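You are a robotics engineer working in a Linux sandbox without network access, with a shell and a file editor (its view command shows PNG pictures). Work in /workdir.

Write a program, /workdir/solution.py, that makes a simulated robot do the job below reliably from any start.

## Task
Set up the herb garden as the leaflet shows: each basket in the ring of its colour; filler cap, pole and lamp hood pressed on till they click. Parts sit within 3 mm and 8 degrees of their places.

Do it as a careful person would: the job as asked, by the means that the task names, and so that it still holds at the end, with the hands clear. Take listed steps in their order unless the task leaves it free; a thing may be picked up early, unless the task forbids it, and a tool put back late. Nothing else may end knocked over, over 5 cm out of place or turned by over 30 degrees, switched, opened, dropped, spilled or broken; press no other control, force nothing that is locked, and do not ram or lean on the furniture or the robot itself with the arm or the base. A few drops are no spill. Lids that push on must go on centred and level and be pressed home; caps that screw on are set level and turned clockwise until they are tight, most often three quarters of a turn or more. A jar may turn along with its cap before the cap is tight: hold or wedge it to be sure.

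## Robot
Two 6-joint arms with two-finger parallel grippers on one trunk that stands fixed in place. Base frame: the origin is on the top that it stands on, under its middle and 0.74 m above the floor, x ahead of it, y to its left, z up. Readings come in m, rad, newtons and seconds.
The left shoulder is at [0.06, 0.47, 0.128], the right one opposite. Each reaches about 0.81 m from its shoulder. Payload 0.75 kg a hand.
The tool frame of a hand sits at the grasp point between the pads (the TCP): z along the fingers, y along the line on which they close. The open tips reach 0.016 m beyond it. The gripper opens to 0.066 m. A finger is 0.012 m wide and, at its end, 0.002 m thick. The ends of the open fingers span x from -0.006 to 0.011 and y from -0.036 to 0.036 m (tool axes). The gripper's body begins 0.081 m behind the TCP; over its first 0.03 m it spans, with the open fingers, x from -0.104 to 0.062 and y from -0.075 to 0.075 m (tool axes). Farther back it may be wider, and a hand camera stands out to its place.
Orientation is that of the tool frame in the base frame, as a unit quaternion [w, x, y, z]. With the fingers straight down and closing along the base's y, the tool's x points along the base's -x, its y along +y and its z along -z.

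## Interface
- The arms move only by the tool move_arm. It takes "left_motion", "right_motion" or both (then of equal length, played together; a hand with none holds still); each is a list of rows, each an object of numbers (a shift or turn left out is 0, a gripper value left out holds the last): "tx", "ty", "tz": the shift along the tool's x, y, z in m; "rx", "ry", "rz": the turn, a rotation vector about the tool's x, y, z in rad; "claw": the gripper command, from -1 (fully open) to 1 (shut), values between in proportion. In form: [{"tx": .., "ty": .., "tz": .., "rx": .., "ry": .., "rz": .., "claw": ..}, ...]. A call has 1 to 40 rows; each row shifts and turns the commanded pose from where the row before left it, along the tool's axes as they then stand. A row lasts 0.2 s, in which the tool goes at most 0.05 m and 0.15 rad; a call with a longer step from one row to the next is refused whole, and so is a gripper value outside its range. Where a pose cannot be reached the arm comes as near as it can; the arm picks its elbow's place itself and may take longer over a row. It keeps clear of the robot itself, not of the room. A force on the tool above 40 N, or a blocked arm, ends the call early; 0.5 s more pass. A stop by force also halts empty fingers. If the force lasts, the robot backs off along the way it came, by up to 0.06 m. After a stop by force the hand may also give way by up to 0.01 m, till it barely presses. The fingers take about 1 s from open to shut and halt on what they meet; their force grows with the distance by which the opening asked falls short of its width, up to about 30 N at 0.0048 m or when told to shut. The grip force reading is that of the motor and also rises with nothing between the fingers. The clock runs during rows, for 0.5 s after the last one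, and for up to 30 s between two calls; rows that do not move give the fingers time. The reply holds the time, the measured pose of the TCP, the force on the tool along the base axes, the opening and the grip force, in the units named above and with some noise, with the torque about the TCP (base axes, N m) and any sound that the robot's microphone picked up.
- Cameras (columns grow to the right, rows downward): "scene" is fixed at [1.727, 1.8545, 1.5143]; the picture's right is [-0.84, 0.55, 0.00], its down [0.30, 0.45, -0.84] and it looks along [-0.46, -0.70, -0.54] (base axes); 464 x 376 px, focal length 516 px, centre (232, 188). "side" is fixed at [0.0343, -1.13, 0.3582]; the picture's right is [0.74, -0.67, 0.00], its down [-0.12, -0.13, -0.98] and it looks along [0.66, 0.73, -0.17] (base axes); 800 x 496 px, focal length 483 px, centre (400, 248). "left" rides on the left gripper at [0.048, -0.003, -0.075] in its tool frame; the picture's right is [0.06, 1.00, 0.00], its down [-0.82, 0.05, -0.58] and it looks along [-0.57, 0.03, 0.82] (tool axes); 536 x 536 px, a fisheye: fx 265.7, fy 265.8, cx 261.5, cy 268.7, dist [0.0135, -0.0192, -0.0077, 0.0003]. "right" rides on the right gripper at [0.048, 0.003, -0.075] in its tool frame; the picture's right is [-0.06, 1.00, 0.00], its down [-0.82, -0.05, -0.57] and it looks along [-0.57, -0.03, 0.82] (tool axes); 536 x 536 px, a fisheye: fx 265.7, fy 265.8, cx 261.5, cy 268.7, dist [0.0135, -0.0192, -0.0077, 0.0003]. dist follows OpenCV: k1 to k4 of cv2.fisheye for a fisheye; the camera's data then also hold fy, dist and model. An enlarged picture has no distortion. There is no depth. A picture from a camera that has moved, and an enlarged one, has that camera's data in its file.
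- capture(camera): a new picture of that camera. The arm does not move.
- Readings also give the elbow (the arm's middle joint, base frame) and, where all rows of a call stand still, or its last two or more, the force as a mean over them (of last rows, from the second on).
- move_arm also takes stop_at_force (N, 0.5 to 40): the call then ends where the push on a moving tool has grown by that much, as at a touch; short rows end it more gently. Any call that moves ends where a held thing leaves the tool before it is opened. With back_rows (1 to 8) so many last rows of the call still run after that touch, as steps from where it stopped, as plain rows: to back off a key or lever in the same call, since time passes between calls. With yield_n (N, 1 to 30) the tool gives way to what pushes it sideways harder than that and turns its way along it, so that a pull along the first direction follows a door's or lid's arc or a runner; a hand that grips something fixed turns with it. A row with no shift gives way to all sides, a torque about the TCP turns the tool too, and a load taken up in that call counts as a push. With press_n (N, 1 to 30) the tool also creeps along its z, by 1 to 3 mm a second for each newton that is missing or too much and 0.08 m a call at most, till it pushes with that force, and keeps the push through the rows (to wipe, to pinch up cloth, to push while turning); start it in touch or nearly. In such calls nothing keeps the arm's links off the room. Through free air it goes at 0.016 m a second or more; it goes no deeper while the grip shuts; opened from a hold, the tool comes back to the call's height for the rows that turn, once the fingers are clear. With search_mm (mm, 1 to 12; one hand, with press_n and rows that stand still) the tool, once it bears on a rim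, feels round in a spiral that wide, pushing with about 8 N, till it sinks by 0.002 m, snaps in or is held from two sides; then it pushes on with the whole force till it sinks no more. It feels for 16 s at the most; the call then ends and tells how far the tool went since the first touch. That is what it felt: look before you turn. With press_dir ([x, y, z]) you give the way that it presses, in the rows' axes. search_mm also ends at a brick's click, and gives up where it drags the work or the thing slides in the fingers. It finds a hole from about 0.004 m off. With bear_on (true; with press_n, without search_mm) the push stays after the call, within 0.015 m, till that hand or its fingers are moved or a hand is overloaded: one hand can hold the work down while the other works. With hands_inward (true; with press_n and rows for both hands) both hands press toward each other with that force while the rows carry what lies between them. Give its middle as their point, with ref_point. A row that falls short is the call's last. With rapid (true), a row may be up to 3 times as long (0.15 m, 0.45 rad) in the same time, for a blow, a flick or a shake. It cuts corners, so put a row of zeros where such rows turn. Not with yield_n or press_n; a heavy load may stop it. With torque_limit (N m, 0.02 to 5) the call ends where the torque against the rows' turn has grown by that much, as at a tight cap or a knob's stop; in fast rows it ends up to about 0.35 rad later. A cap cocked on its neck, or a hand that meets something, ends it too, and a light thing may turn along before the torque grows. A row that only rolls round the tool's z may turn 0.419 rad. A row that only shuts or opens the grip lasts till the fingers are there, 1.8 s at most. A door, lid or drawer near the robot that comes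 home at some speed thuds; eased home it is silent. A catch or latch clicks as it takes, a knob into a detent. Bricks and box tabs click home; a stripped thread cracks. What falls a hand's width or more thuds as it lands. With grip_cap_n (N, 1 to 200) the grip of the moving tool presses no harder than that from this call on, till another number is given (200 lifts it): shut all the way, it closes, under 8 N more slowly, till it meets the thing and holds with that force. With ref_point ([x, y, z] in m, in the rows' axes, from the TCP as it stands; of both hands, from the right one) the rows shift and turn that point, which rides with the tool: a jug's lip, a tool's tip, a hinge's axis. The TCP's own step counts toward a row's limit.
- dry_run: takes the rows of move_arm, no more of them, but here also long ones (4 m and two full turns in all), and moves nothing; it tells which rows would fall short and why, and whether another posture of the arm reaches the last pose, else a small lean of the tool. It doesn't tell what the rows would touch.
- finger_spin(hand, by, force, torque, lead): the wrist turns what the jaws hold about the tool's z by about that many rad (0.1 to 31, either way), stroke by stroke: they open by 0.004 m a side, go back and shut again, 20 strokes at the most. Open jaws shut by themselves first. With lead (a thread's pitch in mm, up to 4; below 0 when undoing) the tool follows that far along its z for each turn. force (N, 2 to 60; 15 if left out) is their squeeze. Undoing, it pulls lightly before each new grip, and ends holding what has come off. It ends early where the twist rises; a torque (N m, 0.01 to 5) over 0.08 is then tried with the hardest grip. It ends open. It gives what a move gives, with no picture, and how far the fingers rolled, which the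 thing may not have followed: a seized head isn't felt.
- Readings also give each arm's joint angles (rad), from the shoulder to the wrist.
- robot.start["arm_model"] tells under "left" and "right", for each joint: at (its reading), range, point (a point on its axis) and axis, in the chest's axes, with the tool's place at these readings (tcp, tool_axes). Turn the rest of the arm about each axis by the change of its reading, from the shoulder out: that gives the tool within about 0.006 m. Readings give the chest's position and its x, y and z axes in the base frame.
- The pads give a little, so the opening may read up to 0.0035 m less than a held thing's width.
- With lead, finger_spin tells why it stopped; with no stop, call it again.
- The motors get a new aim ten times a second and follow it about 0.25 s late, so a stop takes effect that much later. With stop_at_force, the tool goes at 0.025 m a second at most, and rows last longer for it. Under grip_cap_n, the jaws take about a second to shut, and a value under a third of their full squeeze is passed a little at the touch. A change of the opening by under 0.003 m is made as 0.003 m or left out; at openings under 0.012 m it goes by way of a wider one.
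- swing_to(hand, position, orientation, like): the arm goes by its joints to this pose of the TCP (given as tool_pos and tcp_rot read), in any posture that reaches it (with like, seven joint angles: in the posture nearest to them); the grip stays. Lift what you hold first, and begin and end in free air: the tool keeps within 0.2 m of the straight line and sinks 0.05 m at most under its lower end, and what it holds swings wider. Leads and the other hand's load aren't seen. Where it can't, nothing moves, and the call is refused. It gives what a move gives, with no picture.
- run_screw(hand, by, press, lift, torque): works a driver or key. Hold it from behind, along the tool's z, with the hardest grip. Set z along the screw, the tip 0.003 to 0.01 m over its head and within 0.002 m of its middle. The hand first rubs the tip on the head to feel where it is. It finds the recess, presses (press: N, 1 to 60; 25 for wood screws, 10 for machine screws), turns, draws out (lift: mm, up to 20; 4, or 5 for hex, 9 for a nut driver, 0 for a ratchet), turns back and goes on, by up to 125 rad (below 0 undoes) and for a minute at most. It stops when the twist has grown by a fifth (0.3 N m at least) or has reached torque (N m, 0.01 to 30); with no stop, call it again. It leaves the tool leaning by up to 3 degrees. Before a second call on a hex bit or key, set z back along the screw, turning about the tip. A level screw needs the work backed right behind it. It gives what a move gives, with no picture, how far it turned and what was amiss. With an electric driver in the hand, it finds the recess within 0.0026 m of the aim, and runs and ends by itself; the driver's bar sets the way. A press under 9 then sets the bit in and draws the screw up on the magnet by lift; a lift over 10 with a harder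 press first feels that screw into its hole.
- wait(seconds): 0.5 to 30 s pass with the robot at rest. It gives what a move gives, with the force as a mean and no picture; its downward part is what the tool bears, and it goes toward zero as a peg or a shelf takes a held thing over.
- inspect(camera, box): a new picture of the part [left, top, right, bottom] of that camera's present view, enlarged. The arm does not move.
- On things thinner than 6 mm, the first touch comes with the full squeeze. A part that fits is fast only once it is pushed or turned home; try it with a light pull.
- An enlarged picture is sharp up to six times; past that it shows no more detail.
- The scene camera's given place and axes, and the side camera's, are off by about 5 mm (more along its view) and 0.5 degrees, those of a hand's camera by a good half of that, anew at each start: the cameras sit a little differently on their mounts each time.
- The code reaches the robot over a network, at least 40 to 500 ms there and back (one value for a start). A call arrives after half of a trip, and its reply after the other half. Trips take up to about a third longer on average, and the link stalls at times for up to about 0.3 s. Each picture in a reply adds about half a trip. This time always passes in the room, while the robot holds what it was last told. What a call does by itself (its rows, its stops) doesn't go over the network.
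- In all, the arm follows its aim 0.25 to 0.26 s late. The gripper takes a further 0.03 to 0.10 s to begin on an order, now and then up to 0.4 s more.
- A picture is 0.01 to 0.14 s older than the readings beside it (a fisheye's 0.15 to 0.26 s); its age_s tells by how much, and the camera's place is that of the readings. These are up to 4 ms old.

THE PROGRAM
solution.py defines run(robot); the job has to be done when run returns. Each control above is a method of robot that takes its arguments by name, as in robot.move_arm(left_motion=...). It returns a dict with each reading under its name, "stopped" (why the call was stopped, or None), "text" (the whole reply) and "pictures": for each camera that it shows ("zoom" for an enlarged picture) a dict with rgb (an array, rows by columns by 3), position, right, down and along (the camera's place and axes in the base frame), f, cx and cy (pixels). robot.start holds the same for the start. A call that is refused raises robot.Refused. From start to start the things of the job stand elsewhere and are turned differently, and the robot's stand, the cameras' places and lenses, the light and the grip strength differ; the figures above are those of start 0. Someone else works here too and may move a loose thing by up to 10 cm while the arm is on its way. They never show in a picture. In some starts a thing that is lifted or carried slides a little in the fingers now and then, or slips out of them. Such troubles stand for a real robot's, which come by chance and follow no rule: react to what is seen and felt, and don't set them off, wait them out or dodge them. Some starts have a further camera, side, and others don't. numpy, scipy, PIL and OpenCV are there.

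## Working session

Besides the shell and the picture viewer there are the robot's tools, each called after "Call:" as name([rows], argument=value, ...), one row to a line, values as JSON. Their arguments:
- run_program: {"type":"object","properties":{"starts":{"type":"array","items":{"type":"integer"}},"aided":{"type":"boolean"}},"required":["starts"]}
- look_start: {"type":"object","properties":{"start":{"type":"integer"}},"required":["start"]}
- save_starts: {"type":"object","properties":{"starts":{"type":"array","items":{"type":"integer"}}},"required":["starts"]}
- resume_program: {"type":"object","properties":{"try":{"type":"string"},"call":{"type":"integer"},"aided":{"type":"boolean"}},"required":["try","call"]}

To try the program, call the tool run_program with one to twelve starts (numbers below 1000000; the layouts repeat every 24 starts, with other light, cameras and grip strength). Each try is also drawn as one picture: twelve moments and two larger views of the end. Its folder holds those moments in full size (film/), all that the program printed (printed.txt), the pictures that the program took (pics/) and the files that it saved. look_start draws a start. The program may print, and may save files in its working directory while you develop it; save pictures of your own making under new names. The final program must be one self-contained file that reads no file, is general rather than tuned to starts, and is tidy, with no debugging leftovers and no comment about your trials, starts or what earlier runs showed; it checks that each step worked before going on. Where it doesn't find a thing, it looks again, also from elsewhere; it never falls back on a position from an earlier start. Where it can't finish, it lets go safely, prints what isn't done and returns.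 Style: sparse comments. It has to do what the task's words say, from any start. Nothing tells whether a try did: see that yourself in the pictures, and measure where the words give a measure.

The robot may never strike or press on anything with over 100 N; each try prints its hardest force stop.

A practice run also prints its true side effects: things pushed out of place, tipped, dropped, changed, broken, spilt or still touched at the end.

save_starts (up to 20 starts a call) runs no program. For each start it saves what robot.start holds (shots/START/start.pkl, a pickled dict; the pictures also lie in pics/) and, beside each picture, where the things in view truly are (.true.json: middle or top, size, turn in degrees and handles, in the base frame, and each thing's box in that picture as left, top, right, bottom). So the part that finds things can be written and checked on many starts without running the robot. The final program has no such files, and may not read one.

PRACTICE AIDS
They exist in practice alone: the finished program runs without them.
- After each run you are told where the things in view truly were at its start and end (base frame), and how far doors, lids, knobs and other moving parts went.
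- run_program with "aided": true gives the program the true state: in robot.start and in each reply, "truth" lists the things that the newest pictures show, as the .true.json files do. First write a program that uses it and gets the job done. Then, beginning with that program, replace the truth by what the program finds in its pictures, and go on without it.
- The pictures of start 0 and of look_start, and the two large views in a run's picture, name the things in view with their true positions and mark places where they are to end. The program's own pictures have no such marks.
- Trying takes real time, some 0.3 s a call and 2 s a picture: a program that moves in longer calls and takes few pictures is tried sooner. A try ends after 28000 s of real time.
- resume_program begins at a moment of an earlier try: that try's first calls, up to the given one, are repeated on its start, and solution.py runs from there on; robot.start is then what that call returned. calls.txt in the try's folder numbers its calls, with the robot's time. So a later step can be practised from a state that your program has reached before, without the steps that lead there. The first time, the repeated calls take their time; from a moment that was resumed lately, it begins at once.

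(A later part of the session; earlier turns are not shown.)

Call:
run_program(starts=[32,33,34,35,36,37,38,39,40,41,42,43], aided=true)

```text
start 32: the program ran to its end; ended at 1088 s after 880 calls; force stops 0; side effects: none; picture: runs/017_start32/film.png
truly, at the start (base frame, m): herb garden tank middle [0.532, 0.076, 0.038], turned -160.0 degrees; water pump middle [0.523, 0.455, 0.025], turned 91.0 degrees; grow deck middle [0.416, -0.225, 0.018], turned 92.0 degrees; green seed basket middle [0.621, -0.219, 0.026], turned 92.0 degrees; peat cone middle [0.602, -0.287, 0.029], turned -62.0 degrees; sprouting dome middle [0.601, 0.312, 0.021], turned 91.0 degrees; yellow seed basket middle [0.548, -0.279, 0.026], turned 92.0 degrees; peat cone middle [0.62, -0.161, 0.029], turned 92.0 degrees; sprouting dome middle [0.599, 0.387, 0.021], turned 91.0 degrees; red seed basket middle [0.625, -0.335, 0.026], turned 92.0 degrees; peat cone middle [0.511, -0.339, 0.029], turned 64.0 degrees; sprouting dome middle [0.597, 0.462, 0.021], turned 91.0 degrees; purple seed basket middle [0.618, -0.103, 0.026], turned 92.0 degrees; peat cone middle [0.546, -0.221, 0.029], turned 92.0 degrees; sprouting dome middle [0.526, 0.31, 0.021], turned 91.0 degrees; blue seed basket middle [0.545, -0.163, 0.026], turned 92.0 degrees
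truly, at the end (base frame, m): herb garden tank middle [0.439, 0.148, 0.038], turned 0.0 degrees; water pump middle [0.439, 0.134, 0.025], turned 0.0 degrees; grow deck middle [0.44, 0.135, 0.081], turned 0.0 degrees; green seed basket middle [0.35, 0.105, 0.067], turned 128.0 degrees; peat cone middle [0.395, 0.164, 0.073], turned -13.0 degrees; sprouting dome middle [0.394, 0.164, 0.096], turned 21.0 degrees; yellow seed basket middle [0.44, 0.107, 0.067], turned 138.0 degrees; peat cone middle [0.531, 0.107, 0.073], turned 124.0 degrees; sprouting dome middle [0.35, 0.107, 0.096], turned 52.0 degrees; red seed basket middle [0.531, 0.106, 0.067], turned 126.0 degrees; peat cone middle [0.439, 0.106, 0.073], turned 91.0 degrees; sprouting dome middle [0.441, 0.107, 0.096], turned 34.0 degrees; purple seed basket middle [0.394, 0.164, 0.067], turned 178.0 degrees; peat cone middle [0.35, 0.106, 0.073], turned 135.0 degrees; sprouting dome middle [0.485, 0.165, 0.096], turned 63.0 degrees; blue seed basket middle [0.485, 0.164, 0.067], turned 64.0 degrees
The herb garden is set up; filler cap, pole and lamp hood have clicked.
cpu 89 calls 881

start 33: the program ran to its end; ended at 1156 s after 857 calls; force stops 0; side effects: none; picture: runs/017_start33/film.png
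truly, at the start (base frame, m): herb garden tank middle [0.516, 0.115, 0.038], turned 104.0 degrees; water pump middle [0.509, 0.469, 0.025], turned -3.0 degrees; grow deck middle [0.416, -0.21, 0.018], turned 87.0 degrees; green seed basket middle [0.621, -0.22, 0.026], turned 87.0 degrees; peat cone middle [0.618, -0.278, 0.029], turned 87.0 degrees; sprouting dome middle [0.62, 0.32, 0.021], turned 82.0 degrees; yellow seed basket middle [0.543, -0.275, 0.026], turned 87.0 degrees; peat cone middle [0.58, -0.11, 0.029], turned 175.0 degrees; sprouting dome middle [0.619, 0.385, 0.021], turned 78.0 degrees; red seed basket middle [0.615, -0.336, 0.026], turned 87.0 degrees; peat cone middle [0.54, -0.332, 0.029], turned 87.0 degrees; sprouting dome middle [0.613, 0.482, 0.021], turned 86.0 degrees; purple seed basket middle [0.627, -0.104, 0.026], turned 87.0 degrees; sprouting dome middle [0.528, 0.338, 0.021], turned 86.0 degrees; peat cone middle [0.51, -0.225, 0.029], turned 92.0 degrees; sprouting dome middle [0.533, 0.412, 0.021], turned 86.0 degrees
truly, at the end (base frame, m): herb garden tank middle [0.431, 0.143, 0.038], turned -1.0 degrees; water pump middle [0.431, 0.13, 0.025], turned 0.0 degrees; grow deck middle [0.431, 0.13, 0.081], turned -1.0 degrees; green seed basket middle [0.342, 0.103, 0.067], turned 146.0 degrees; peat cone middle [0.52, 0.099, 0.073], turned 123.0 degrees; sprouting dome middle [0.387, 0.161, 0.096], turned 47.0 degrees; yellow seed basket middle [0.431, 0.101, 0.067], turned 85.0 degrees; peat cone middle [0.477, 0.158, 0.073], turned 179.0 degrees; sprouting dome middle [0.341, 0.103, 0.096], turned 82.0 degrees; red seed basket middle [0.52, 0.098, 0.067], turned 85.0 degrees; peat cone middle [0.388, 0.161, 0.073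], turned 133.0 degrees; sprouting dome middle [0.477, 0.159, 0.096], turned 42.0 degrees; purple seed basket middle [0.387, 0.16, 0.067], turned 128.0 degrees; peat cone middle [0.341, 0.103, 0.073], turned 116.0 degrees; sprouting dome middle [0.43, 0.101, 0.096], turned 53.0 degrees; blue seed basket middle [0.477, 0.158, 0.067], turned 149.0 degrees
The herb garden is set up; filler cap, pole and lamp hood have clicked.
cpu 85 calls 858

start 34: the program ran to its end; ended at 1286 s after 864 calls; force stops 0; side effects: none; picture: runs/017_start34/film.png
truly, at the start (base frame, m): herb garden tank middle [0.515, 0.11, 0.038], turned 88.0 degrees; water pump middle [0.543, 0.471, 0.025], turned 88.0 degrees; grow deck middle [0.405, -0.225, 0.018], turned 90.0 degrees; green seed basket middle [0.61, -0.225, 0.026], turned 90.0 degrees; peat cone middle [0.633, -0.262, 0.029], turned 104.0 degrees; sprouting dome middle [0.614, 0.324, 0.021], turned 88.0 degrees; yellow seed basket middle [0.535, -0.283, 0.026], turned 90.0 degrees; peat cone middle [0.61, -0.167, 0.029], turned 90.0 degrees; sprouting dome middle [0.616, 0.399, 0.021], turned 88.0 degrees; red seed basket middle [0.61, -0.341, 0.026], turned 90.0 degrees; peat cone middle [0.556, -0.332, 0.029], turned 175.0 degrees; sprouting dome middle [0.618, 0.474, 0.021], turned 88.0 degrees; purple seed basket middle [0.61, -0.109, 0.026], turned 90.0 degrees; peat cone middle [0.511, -0.232, 0.029], turned -73.0 degrees; sprouting dome middle [0.539, 0.326, 0.021], turned 88.0 degrees; blue seed basket middle [0.535, -0.167, 0.026], turned 90.0 degrees
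truly, at the end (base frame, m): herb garden tank middle [0.435, 0.151, 0.038], turned 0.0 degrees; water pump middle [0.434, 0.138, 0.025], turned 0.0 degrees; grow deck middle [0.435, 0.137, 0.081], turned -1.0 degrees; green seed basket middle [0.344, 0.11, 0.067], turned 162.0 degrees; peat cone middle [0.48, 0.167, 0.073], turned 125.0 degrees; sprouting dome middle [0.391, 0.167, 0.096], turned 51.0 degrees; yellow seed basket middle [0.435, 0.11, 0.067], turned -177.0 degrees; peat cone middle [0.392, 0.167, 0.073], turned 120.0 degrees; sprouting dome middle [0.345, 0.111, 0.096], turned 46.0 degrees; red seed basket middle [0.524, 0.109, 0.067], turned 60.0 degrees; peat cone middle [0.434, 0.109, 0.073], turned -157.0 degrees; sprouting dome middle [0.48, 0.167, 0.096], turned 44.0 degrees; purple seed basket middle [0.391, 0.167, 0.067], turned 164.0 degrees; peat cone middle [0.345, 0.11, 0.073], turned -37.0 degrees; sprouting dome middle [0.435, 0.11, 0.096], turned 55.0 degrees; blue seed basket middle [0.48, 0.167, 0.067], turned 91.0 degrees
Trying again: the tank is not where it was.
The herb garden is set up; filler cap, pole and lamp hood have clicked.
cpu 89 calls 865

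start 35: the program ran to its end; ended at 1078 s after 887 calls; force stops 0; side effects: none; picture: runs/017_start35/film.png
truly, at the start (base frame, m): herb garden tank middle [0.475, 0.072, 0.038], turned 171.0 degrees; water pump middle [0.499, 0.486, 0.025], turned -162.0 degrees; grow deck middle [0.412, -0.217, 0.018], turned 90.0 degrees; green seed basket middle [0.617, -0.217, 0.026], turned 90.0 degrees; peat cone middle [0.617, -0.275, 0.029], turned 90.0 degrees; sprouting dome middle [0.604, 0.323, 0.021], turned 90.0 degrees; yellow seed basket middle [0.542, -0.275, 0.026], turned 90.0 degrees; peat cone middle [0.617, -0.159, 0.029], turned 90.0 degrees; sprouting dome middle [0.604, 0.398, 0.021], turned 90.0 degrees; red seed basket middle [0.617, -0.333, 0.026], turned 90.0 degrees; peat cone middle [0.542, -0.333, 0.029], turned 90.0 degrees; sprouting dome middle [0.603, 0.473, 0.021], turned 90.0 degrees; purple seed basket middle [0.617, -0.101, 0.026], turned 90.0 degrees; peat cone middle [0.542, -0.217, 0.029], turned 90.0 degrees; sprouting dome middle [0.529, 0.322, 0.021], turned 90.0 degrees; blue seed basket middle [0.542, -0.159, 0.026], turned 90.0 degrees
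truly, at the end (base frame, m): herb garden tank middle [0.431, 0.147, 0.038], turned 0.0 degrees; water pump middle [0.431, 0.133, 0.025], turned 0.0 degrees; grow deck middle [0.432, 0.133, 0.081], turned 0.0 degrees; green seed basket middle [0.342, 0.106, 0.067], turned 87.0 degrees; peat cone middle [0.523, 0.104, 0.073], turned 130.0 degrees; sprouting dome middle [0.388, 0.162, 0.096], turned 62.0 degrees; yellow seed basket middle [0.432, 0.106, 0.067], turned 86.0 degrees; peat cone middle [0.341, 0.105, 0.073], turned 115.0 degrees; sprouting dome middle [0.342, 0.106, 0.096], turned 12.0 degrees; red seed basket middle [0.522, 0.104, 0.067], turned 87.0 degrees; peat cone middle [0.386, 0.162, 0.073], turned 133.0 degrees; sprouting dome middle [0.475, 0.163, 0.096], turned 75.0 degrees; purple seed basket middle [0.387, 0.162, 0.067], turned 148.0 degrees; peat cone middle [0.432, 0.105, 0.073], turned 103.0 degrees; sprouting dome middle [0.432, 0.105, 0.096], turned 56.0 degrees; blue seed basket middle [0.476, 0.162, 0.067], turned 126.0 degrees
Trying again: the pole has slipped.
The herb garden is set up; filler cap, pole and lamp hood have clicked.
cpu 91 calls 888

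start 36: the program ran to its end; ended at 1357 s after 892 calls; force stops 0; side effects: none; picture: runs/017_start36/film.png
truly, at the start (base frame, m): herb garden tank middle [0.526, 0.122, 0.038], turned -9.0 degrees; water pump middle [0.522, 0.456, 0.025], turned 94.0 degrees; grow deck middle [0.398, -0.235, 0.018], turned 94.0 degrees; green seed basket middle [0.603, -0.22, 0.026], turned 94.0 degrees; peat cone middle [0.59, -0.291, 0.029], turned 131.0 degrees; sprouting dome middle [0.606, 0.316, 0.021], turned 94.0 degrees; yellow seed basket middle [0.532, -0.283, 0.026], turned 94.0 degrees; peat cone middle [0.599, -0.163, 0.029], turned 94.0 degrees; sprouting dome middle [0.601, 0.391, 0.021], turned 94.0 degrees; red seed basket middle [0.611, -0.336, 0.026], turned 94.0 degrees; peat cone middle [0.536, -0.341, 0.029], turned 94.0 degrees; sprouting dome middle [0.585, 0.467, 0.021], turned 69.0 degrees; purple seed basket middle [0.595, -0.105, 0.026], turned 94.0 degrees; peat cone middle [0.528, -0.226, 0.029], turned 94.0 degrees; sprouting dome middle [0.531, 0.311, 0.021], turned 94.0 degrees; blue seed basket middle [0.524, -0.168, 0.026], turned 94.0 degrees
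truly, at the end (base frame, m): herb garden tank middle [0.435, 0.142, 0.038], turned 0.0 degrees; water pump middle [0.436, 0.129, 0.025], turned 1.0 degrees; grow deck middle [0.436, 0.128, 0.081], turned 0.0 degrees; green seed basket middle [0.346, 0.1, 0.067], turned 160.0 degrees; peat cone middle [0.393, 0.157, 0.073], turned 170.0 degrees; sprouting dome middle [0.392, 0.157, 0.096], turned 73.0 degrees; yellow seed basket middle [0.435, 0.1, 0.067], turned 107.0 degrees; peat cone middle [0.525, 0.099, 0.073], turned 127.0 degrees; sprouting dome middle [0.346, 0.1, 0.096], turned 77.0 degrees; red seed basket middle [0.525, 0.1, 0.067], turned 77.0 degrees; peat cone middle [0.434, 0.099, 0.073], turned 117.0 degrees; sprouting dome middle [0.436, 0.1, 0.096], turned 26.0 degrees; purple seed basket middle [0.392, 0.158, 0.067], turned 144.0 degrees; peat cone middle [0.345, 0.101, 0.073], turned 137.0 degrees; sprouting dome middle [0.48, 0.158, 0.096], turned 69.0 degrees; blue seed basket middle [0.48, 0.157, 0.067], turned 61.0 degrees
Trying again: the dome is not where it was.
The herb garden is set up; filler cap, pole and lamp hood have clicked.
cpu 107 calls 893

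start 37: the program ran to its end; ended at 1323 s after 951 calls; force stops 0; side effects: none; picture: runs/017_start37/film.png
truly, at the start (base frame, m): herb garden tank middle [0.519, 0.099, 0.038], turned 145.0 degrees; water pump middle [0.56, 0.473, 0.025], turned 66.0 degrees; grow deck middle [0.411, -0.225, 0.018], turned 90.0 degrees; green seed basket middle [0.616, -0.225, 0.026], turned 90.0 degrees; peat cone middle [0.616, -0.283, 0.029], turned 90.0 degrees; sprouting dome middle [0.606, 0.305, 0.021], turned 19.0 degrees; yellow seed basket middle [0.541, -0.283, 0.026], turned 90.0 degrees; peat cone middle [0.616, -0.167, 0.029], turned 90.0 degrees; sprouting dome middle [0.575, 0.37, 0.021], turned 96.0 degrees; red seed basket middle [0.616, -0.341, 0.026], turned 90.0 degrees; peat cone middle [0.541, -0.341, 0.029], turned 90.0 degrees; sprouting dome middle [0.618, 0.448, 0.021], turned 82.0 degrees; purple seed basket middle [0.616, -0.109, 0.026], turned 90.0 degrees; peat cone middle [0.506, -0.234, 0.029], turned 36.0 degrees; sprouting dome middle [0.524, 0.309, 0.021], turned 82.0 degrees; blue seed basket middle [0.541, -0.167, 0.026], turned 90.0 degrees
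truly, at the end (base frame, m): herb garden tank middle [0.438, 0.146, 0.038], turned -1.0 degrees; water pump middle [0.439, 0.131, 0.025], turned 179.0 degrees; grow deck middle [0.439, 0.132, 0.081], turned -1.0 degrees; green seed basket middle [0.348, 0.105, 0.067], turned 86.0 degrees; peat cone middle [0.439, 0.105, 0.073], turned 121.0 degrees; sprouting dome middle [0.396, 0.164, 0.096], turned -5.0 degrees; yellow seed basket middle [0.439, 0.104, 0.067], turned 107.0 degrees; peat cone middle [0.484, 0.161, 0.073], turned 100.0 degrees; sprouting dome middle [0.44, 0.104, 0.096], turned 64.0 degrees; red seed basket middle [0.528, 0.102, 0.067], turned 120.0 degrees; peat cone middle [0.396, 0.163, 0.073], turned 134.0 degrees; sprouting dome middle [0.35, 0.105, 0.096], turned 43.0 degrees; purple seed basket middle [0.395, 0.163, 0.067], turned -167.0 degrees; peat cone middle [0.347, 0.106, 0.073], turned 77.0 degrees; sprouting dome middle [0.484, 0.16, 0.096], turned 45.0 degrees; blue seed basket middle [0.483, 0.161, 0.067], turned 63.0 degrees
Trying again: the right arm was stopped: stopped in row 4 (right hand): the held thing left the tool; the commanded pose is now the measured one.
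Trying again: the dome is not where it was.
Trying again: the left arm was stopped: stopped in row 4 (left hand): the held thing left the tool; the commanded pose is now the measured one.
Trying again: the left arm was stopped: stopped in row 4 (left hand): the held thing left the tool; the commanded pose is now the measured one.
The herb garden is set up; filler cap, pole and lamp hood have clicked.
cpu 121 calls 952

start 38: the program ran to its end; ended at 1236 s after 872 calls; force stops 0; side effects: none; picture: runs/017_start38/film.png
truly, at the start (base frame, m): herb garden tank middle [0.485, 0.064, 0.038], turned 160.0 degrees; water pump middle [0.543, 0.472, 0.025], turned 89.0 degrees; grow deck middle [0.418, -0.221, 0.018], turned 89.0 degrees; green seed basket middle [0.648, -0.239, 0.026], turned 30.0 degrees; peat cone middle [0.622, -0.283, 0.029], turned 89.0 degrees; sprouting dome middle [0.6, 0.302, 0.021], turned 85.0 degrees; yellow seed basket middle [0.547, -0.282, 0.026], turned 89.0 degrees; peat cone middle [0.649, -0.189, 0.029], turned -84.0 degrees; sprouting dome middle [0.608, 0.377, 0.021], turned 85.0 degrees; red seed basket middle [0.62, -0.341, 0.026], turned 89.0 degrees; peat cone middle [0.545, -0.34, 0.029], turned 89.0 degrees; sprouting dome middle [0.628, 0.436, 0.021], turned -97.0 degrees; purple seed basket middle [0.625, -0.109, 0.026], turned 89.0 degrees; peat cone middle [0.572, -0.223, 0.029], turned -121.0 degrees; sprouting dome middle [0.509, 0.302, 0.021], turned 53.0 degrees; blue seed basket middle [0.549, -0.166, 0.026], turned 89.0 degrees
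truly, at the end (base frame, m): herb garden tank middle [0.429, 0.149, 0.038], turned -1.0 degrees; water pump middle [0.428, 0.134, 0.025], turned -1.0 degrees; grow deck middle [0.43, 0.135, 0.081], turned -1.0 degrees; green seed basket middle [0.339, 0.108, 0.067], turned 42.0 degrees; peat cone middle [0.475, 0.163, 0.073], turned 114.0 degrees; sprouting dome middle [0.339, 0.109, 0.096], turned 60.0 degrees; yellow seed basket middle [0.428, 0.107, 0.067], turned 155.0 degrees; peat cone middle [0.34, 0.107, 0.073], turned -45.0 degrees; sprouting dome middle [0.475, 0.164, 0.096], turned 2.0 degrees; red seed basket middle [0.519, 0.104, 0.067], turned 85.0 degrees; peat cone middle [0.387, 0.165, 0.073], turned 135.0 degrees; sprouting dome middle [0.386, 0.166, 0.096], turned -140.0 degrees; purple seed basket middle [0.386, 0.165, 0.067], turned 129.0 degrees; peat cone middle [0.429, 0.106, 0.073], turned -95.0 degrees; sprouting dome middle [0.518, 0.105, 0.096], turned 26.0 degrees; blue seed basket middle [0.474, 0.163, 0.067], turned 137.0 degrees
Trying again: the tank is not where it was.
The herb garden is set up; filler cap, pole and lamp hood have clicked.
cpu 92 calls 873

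start 39: the program ran to its end; ended at 1478 s after 1022 calls; force stops 0; side effects: none; picture: runs/017_start39/film.png
truly, at the start (base frame, m): herb garden tank middle [0.514, 0.101, 0.038], turned 96.0 degrees; water pump middle [0.484, 0.47, 0.025], turned -139.0 degrees; grow deck middle [0.415, -0.221, 0.018], turned 91.0 degrees; green seed basket middle [0.62, -0.216, 0.026], turned 91.0 degrees; peat cone middle [0.621, -0.274, 0.029], turned 91.0 degrees; sprouting dome middle [0.592, 0.303, 0.021], turned 91.0 degrees; yellow seed basket middle [0.546, -0.276, 0.026], turned 91.0 degrees; peat cone middle [0.619, -0.158, 0.029], turned 91.0 degrees; sprouting dome middle [0.591, 0.378, 0.021], turned 91.0 degrees; red seed basket middle [0.623, -0.332, 0.026], turned 91.0 degrees; peat cone middle [0.548, -0.334, 0.029], turned 91.0 degrees; sprouting dome middle [0.59, 0.453, 0.021], turned 91.0 degrees; purple seed basket middle [0.645, -0.082, 0.026], turned 18.0 degrees; peat cone middle [0.545, -0.218, 0.029], turned 91.0 degrees; sprouting dome middle [0.528, 0.305, 0.021], turned -162.0 degrees; blue seed basket middle [0.544, -0.16, 0.026], turned 91.0 degrees
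truly, at the end (base frame, m): herb garden tank middle [0.431, 0.147, 0.038], turned -1.0 degrees; water pump middle [0.431, 0.133, 0.025], turned 179.0 degrees; grow deck middle [0.432, 0.133, 0.081], turned -1.0 degrees; green seed basket middle [0.342, 0.106, 0.067], turned -167.0 degrees; peat cone middle [0.52, 0.103, 0.073], turned 121.0 degrees; sprouting dome middle [0.388, 0.163, 0.096], turned 53.0 degrees; yellow seed basket middle [0.431, 0.105, 0.067], turned 108.0 degrees; peat cone middle [0.343, 0.106, 0.073], turned 123.0 degrees; sprouting dome middle [0.432, 0.105, 0.096], turned 53.0 degrees; red seed basket middle [0.52, 0.103, 0.067], turned 151.0 degrees; peat cone middle [0.387, 0.162, 0.073], turned 136.0 degrees; sprouting dome middle [0.52, 0.102, 0.096], turned 50.0 degrees; purple seed basket middle [0.387, 0.163, 0.067], turned 87.0 degrees; peat cone middle [0.43, 0.105, 0.073], turned 107.0 degrees; sprouting dome middle [0.477, 0.163, 0.096], turned -176.0 degrees; blue seed basket middle [0.477, 0.163, 0.067], turned 65.0 degrees
Trying again: the tank does not come to its place.
The herb garden is set up; filler cap, pole and lamp hood have clicked.
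cpu 90 calls 1023

start 40: the program ran to its end; ended at 1221 s after 920 calls; force stops 0; side effects: none; picture: runs/017_start40/film.png
truly, at the start (base frame, m): herb garden tank middle [0.473, 0.118, 0.038], turned 99.0 degrees; water pump middle [0.5, 0.468, 0.025], turned 151.0 degrees; grow deck middle [0.401, -0.22, 0.018], turned 89.0 degrees; green seed basket middle [0.606, -0.224, 0.026], turned 89.0 degrees; peat cone middle [0.604, -0.282, 0.029], turned 89.0 degrees; sprouting dome middle [0.588, 0.33, 0.021], turned -3.0 degrees; yellow seed basket middle [0.53, -0.28, 0.026], turned 89.0 degrees; peat cone middle [0.552, -0.232, 0.029], turned 93.0 degrees; sprouting dome middle [0.599, 0.406, 0.021], turned 91.0 degrees; red seed basket middle [0.603, -0.34, 0.026], turned 89.0 degrees; peat cone middle [0.55, -0.329, 0.029], turned -58.0 degrees; sprouting dome middle [0.579, 0.483, 0.021], turned -167.0 degrees; purple seed basket middle [0.638, -0.106, 0.026], turned 8.0 degrees; peat cone middle [0.5, -0.214, 0.029], turned -177.0 degrees; sprouting dome middle [0.525, 0.329, 0.021], turned 91.0 degrees; blue seed basket middle [0.498, -0.148, 0.026], turned -177.0 degrees
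truly, at the end (base frame, m): herb garden tank middle [0.441, 0.148, 0.038], turned -1.0 degrees; grow deck middle [0.441, 0.134, 0.081], turned -1.0 degrees; green seed basket middle [0.352, 0.106, 0.067], turned -153.0 degrees; peat cone middle [0.531, 0.104, 0.073], turned 93.0 degrees; sprouting dome middle [0.352, 0.107, 0.096], turned -29.0 degrees; yellow seed basket middle [0.441, 0.107, 0.067], turned 52.0 degrees; peat cone middle [0.441, 0.108, 0.073], turned 108.0 degrees; sprouting dome middle [0.398, 0.163, 0.096], turned 48.0 degrees; red seed basket middle [0.532, 0.105, 0.067], turned 42.0 degrees; peat cone middle [0.353, 0.106, 0.073], turned -10.0 degrees; sprouting dome middle [0.486, 0.164, 0.096], turned 145.0 degrees; purple seed basket middle [0.397, 0.164, 0.067], turned 67.0 degrees; peat cone middle [0.396, 0.164, 0.073], turned -149.0 degrees; sprouting dome middle [0.442, 0.107, 0.096], turned 68.0 degrees; blue seed basket middle [0.486, 0.163, 0.067], turned -115.0 degrees; peat cone middle [0.486, 0.163, 0.073], turned -74.0 degrees
The herb garden is set up; filler cap, pole and lamp hood have clicked.
cpu 86 calls 921

start 41: the program ran to its end; ended at 1233 s after 894 calls; force stops 0; side effects: none; picture: runs/017_start41/film.png
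truly, at the start (base frame, m): herb garden tank middle [0.502, 0.084, 0.038], turned 4.0 degrees; water pump middle [0.524, 0.432, 0.025], turned -159.0 degrees; grow deck middle [0.414, -0.23, 0.018], turned 93.0 degrees; green seed basket middle [0.619, -0.221, 0.026], turned 93.0 degrees; peat cone middle [0.621, -0.278, 0.029], turned 93.0 degrees; sprouting dome middle [0.624, 0.294, 0.021], turned 92.0 degrees; yellow seed basket middle [0.546, -0.282, 0.026], turned 93.0 degrees; peat cone middle [0.616, -0.163, 0.029], turned 93.0 degrees; sprouting dome middle [0.621, 0.369, 0.021], turned 92.0 degrees; red seed basket middle [0.624, -0.336, 0.026], turned 93.0 degrees; peat cone middle [0.549, -0.34, 0.029], turned 93.0 degrees; sprouting dome middle [0.618, 0.444, 0.021], turned 92.0 degrees; purple seed basket middle [0.613, -0.105, 0.026], turned 93.0 degrees; peat cone middle [0.505, -0.223, 0.029], turned -18.0 degrees; sprouting dome middle [0.549, 0.291, 0.021], turned 92.0 degrees; blue seed basket middle [0.541, -0.166, 0.026], turned 93.0 degrees
truly, at the end (base frame, m): herb garden tank middle [0.435, 0.15, 0.038], turned 0.0 degrees; water pump middle [0.435, 0.137, 0.025], turned 0.0 degrees; grow deck middle [0.436, 0.136, 0.081], turned 0.0 degrees; green seed basket middle [0.346, 0.108, 0.067], turned 145.0 degrees; peat cone middle [0.435, 0.108, 0.073], turned 119.0 degrees; sprouting dome middle [0.392, 0.166, 0.096], turned 22.0 degrees; yellow seed basket middle [0.436, 0.108, 0.067], turned 165.0 degrees; peat cone middle [0.48, 0.166, 0.073], turned 99.0 degrees; sprouting dome middle [0.525, 0.107, 0.096], turned 51.0 degrees; red seed basket middle [0.526, 0.107, 0.067], turned 87.0 degrees; peat cone middle [0.346, 0.108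, 0.073], turned 135.0 degrees; sprouting dome middle [0.346, 0.109, 0.096], turned -6.0 degrees; purple seed basket middle [0.392, 0.167, 0.067], turned 145.0 degrees; peat cone middle [0.391, 0.166, 0.073], turned 16.0 degrees; sprouting dome middle [0.437, 0.108, 0.096], turned 61.0 degrees; blue seed basket middle [0.481, 0.167, 0.067], turned 92.0 degrees
The herb garden is set up; filler cap, pole and lamp hood have clicked.
cpu 86 calls 895

start 42: the program ran to its end; ended at 1998 s after 1212 calls; force stops 0; side effects: none; picture: runs/017_start42/film.png
truly, at the start (base frame, m): herb garden tank middle [0.521, 0.128, 0.038], turned -177.0 degrees; water pump middle [0.533, 0.434, 0.025], turned 94.0 degrees; grow deck middle [0.405, -0.225, 0.018], turned 90.0 degrees; green seed basket middle [0.61, -0.225, 0.026], turned 90.0 degrees; peat cone middle [0.61, -0.283, 0.029], turned 90.0 degrees; sprouting dome middle [0.65, 0.307, 0.021], turned 169.0 degrees; yellow seed basket middle [0.535, -0.283, 0.026], turned 90.0 degrees; peat cone middle [0.61, -0.167, 0.029], turned 90.0 degrees; sprouting dome middle [0.614, 0.37, 0.021], turned 94.0 degrees; red seed basket middle [0.61, -0.341, 0.026], turned 90.0 degrees; peat cone middle [0.496, -0.346, 0.029], turned 65.0 degrees; sprouting dome middle [0.608, 0.445, 0.021], turned 94.0 degrees; purple seed basket middle [0.61, -0.109, 0.026], turned 90.0 degrees; peat cone middle [0.493, -0.219, 0.029], turned -97.0 degrees; sprouting dome middle [0.544, 0.29, 0.021], turned 94.0 degrees; blue seed basket middle [0.535, -0.167, 0.026], turned 90.0 degrees
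truly, at the end (base frame, m): herb garden tank middle [0.438, 0.14, 0.038], turned -1.0 degrees; water pump middle [0.437, 0.126, 0.025], turned -2.0 degrees; grow deck middle [0.438, 0.127, 0.081], turned -2.0 degrees; green seed basket middle [0.348, 0.102, 0.067], turned 85.0 degrees; peat cone middle [0.484, 0.156, 0.073], turned 119.0 degrees; sprouting dome middle [0.552, 0.667, 0.07], turned 155.0 degrees; yellow seed basket middle [0.436, 0.1, 0.067], turned 100.0 degrees; peat cone middle [0.528, 0.096, 0.073], turned 101.0 degrees; sprouting dome middle [0.348, 0.1, 0.096], turned 57.0 degrees; red seed basket middle [0.528, 0.096, 0.067], turned 129.0 degrees; peat cone middle [0.347, 0.101, 0.073], turned 111.0 degrees; sprouting dome middle [0.436, 0.099, 0.096], turned 56.0 degrees; purple seed basket middle [0.549, 0.666, 0.022], turned -142.0 degrees; peat cone middle [0.435, 0.099, 0.073], turned -89.0 degrees; sprouting dome middle [0.484, 0.156, 0.096], turned 65.0 degrees; blue seed basket middle [0.483, 0.156, 0.067], turned 90.0 degrees
Trying again: the right arm was stopped: stopped in row 4 (right hand): the held thing left the tool; the commanded pose is now the measured one.
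Trying again: the dome has slipped.
Trying again: the dome is not where it was.
Trying again: the left arm was stopped: stopped in row 4 (left hand): the held thing left the tool; the commanded pose is now the measured one.
Stopped: the dome is not to be seen. Not done: domes, filler cap, pole, lamp hood.
cpu 425 calls 1213

start 43: the program ran to its end; ended at 1433 s after 873 calls; force stops 0; side effects: none; picture: runs/017_start43/film.png
truly, at the start (base frame, m): herb garden tank middle [0.49, 0.116, 0.038], turned -27.0 degrees; water pump middle [0.528, 0.497, 0.025], turned -175.0 degrees; grow deck middle [0.412, -0.205, 0.018], turned 85.0 degrees; green seed basket middle [0.616, -0.224, 0.026], turned 85.0 degrees; peat cone middle [0.611, -0.282, 0.029], turned 85.0 degrees; sprouting dome middle [0.611, 0.315, 0.021], turned 90.0 degrees; yellow seed basket middle [0.536, -0.275, 0.026], turned 85.0 degrees; peat cone middle [0.639, -0.064, 0.025], turned 98.0 degrees; sprouting dome middle [0.627, 0.383, 0.021], turned -89.0 degrees; red seed basket middle [0.605, -0.339, 0.026], turned 85.0 degrees; peat cone middle [0.531, -0.333, 0.029], turned 85.0 degrees; sprouting dome middle [0.612, 0.465, 0.021], turned 90.0 degrees; purple seed basket middle [0.652, -0.121, 0.026], turned -102.0 degrees; peat cone middle [0.51, -0.217, 0.029], turned -132.0 degrees; sprouting dome middle [0.536, 0.316, 0.021], turned 90.0 degrees; blue seed basket middle [0.547, -0.159, 0.026], turned 85.0 degrees
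truly, at the end (base frame, m): herb garden tank middle [0.432, 0.15, 0.038], turned -1.0 degrees; water pump middle [0.431, 0.136, 0.025], turned -1.0 degrees; grow deck middle [0.432, 0.137, 0.081], turned -1.0 degrees; green seed basket middle [0.342, 0.111, 0.067], turned 91.0 degrees; peat cone middle [0.433, 0.109, 0.073], turned 119.0 degrees; sprouting dome middle [0.343, 0.11, 0.096], turned 17.0 degrees; yellow seed basket middle [0.432, 0.109, 0.067], turned 97.0 degrees; peat cone middle [0.477, 0.166, 0.073], turned 103.0 degrees; sprouting dome middle [0.388, 0.166, 0.096], turned -147.0 degrees; red seed basket middle [0.522, 0.106, 0.067], turned 84.0 degrees; peat cone middle [0.388, 0.168, 0.073], turned 128.0 degrees; sprouting dome middle [0.478, 0.165, 0.096], turned 31.0 degrees; purple seed basket middle [0.388, 0.167, 0.067], turned -67.0 degrees; peat cone middle [0.342, 0.11, 0.073], turned -108.0 degrees; sprouting dome middle [0.432, 0.109, 0.096], turned 60.0 degrees; blue seed basket middle [0.478, 0.165, 0.067], turned 85.0 degrees
Trying again: the pole is not where it was.
The herb garden is set up; filler cap, pole and lamp hood have clicked.
cpu 97 calls 874
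```

```bash
cd /workdir; ls; ls runs | tail -15; wc -l src/*.py
```

```text
a.py
b.py
b2.py
bench.py
build.py
cal8.py
calfit.py
ctl.py
dev.py
drift.py
drops.py
ed.py
eng.py
expl.py
kin.py
lib.py
m_deck.py
m_fing.py
m_parts.py
m_tank.py
mont.py
off.py
old
pics
pv.py
rp.py
runs
shape.py
shots
sk.py
solution.py
src
start0
stock.py
sv0.pkl
sv1.pkl
t_det.py
t_small.py
t_stock.py
tru.py
truth.py
vis0.py
x_survey.py
016_start29
016_start30
016_start31
017_start32
017_start33
017_start34
017_start35
017_start36
017_start37
017_start38
017_start39
017_start40
017_start41
017_start42
017_start43
  144 src/p1_geom.py
  364 src/p2_vision.py
  203 src/p3_models.py
  196 src/p4_arm.py
  245 src/p5_scene.py
  280 src/p6_hands.py
  300 src/p7_job.py
 1732 total
[ctx4] pole model: tenon dark + creases (yaw ambiguity 65deg); LOOKOUTS regrouped (t_stock.py offline order no longer matches: left has 4 views).
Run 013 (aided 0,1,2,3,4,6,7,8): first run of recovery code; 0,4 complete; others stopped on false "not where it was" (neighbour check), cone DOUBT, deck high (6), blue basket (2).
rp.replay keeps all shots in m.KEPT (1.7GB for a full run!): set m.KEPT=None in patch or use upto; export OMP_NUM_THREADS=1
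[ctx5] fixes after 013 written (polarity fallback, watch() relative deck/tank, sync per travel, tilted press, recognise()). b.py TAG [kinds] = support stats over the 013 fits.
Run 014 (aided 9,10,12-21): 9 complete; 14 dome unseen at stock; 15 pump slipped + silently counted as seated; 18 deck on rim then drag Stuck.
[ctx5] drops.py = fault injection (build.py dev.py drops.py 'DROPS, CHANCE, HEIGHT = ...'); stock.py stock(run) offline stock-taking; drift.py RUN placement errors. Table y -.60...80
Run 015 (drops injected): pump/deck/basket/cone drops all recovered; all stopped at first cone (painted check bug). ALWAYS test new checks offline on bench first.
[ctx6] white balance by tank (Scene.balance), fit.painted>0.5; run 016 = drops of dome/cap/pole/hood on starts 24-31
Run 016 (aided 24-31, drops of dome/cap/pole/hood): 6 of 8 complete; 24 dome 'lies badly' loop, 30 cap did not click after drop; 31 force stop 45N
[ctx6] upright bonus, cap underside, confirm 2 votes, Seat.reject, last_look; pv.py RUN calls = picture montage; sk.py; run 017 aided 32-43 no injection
```

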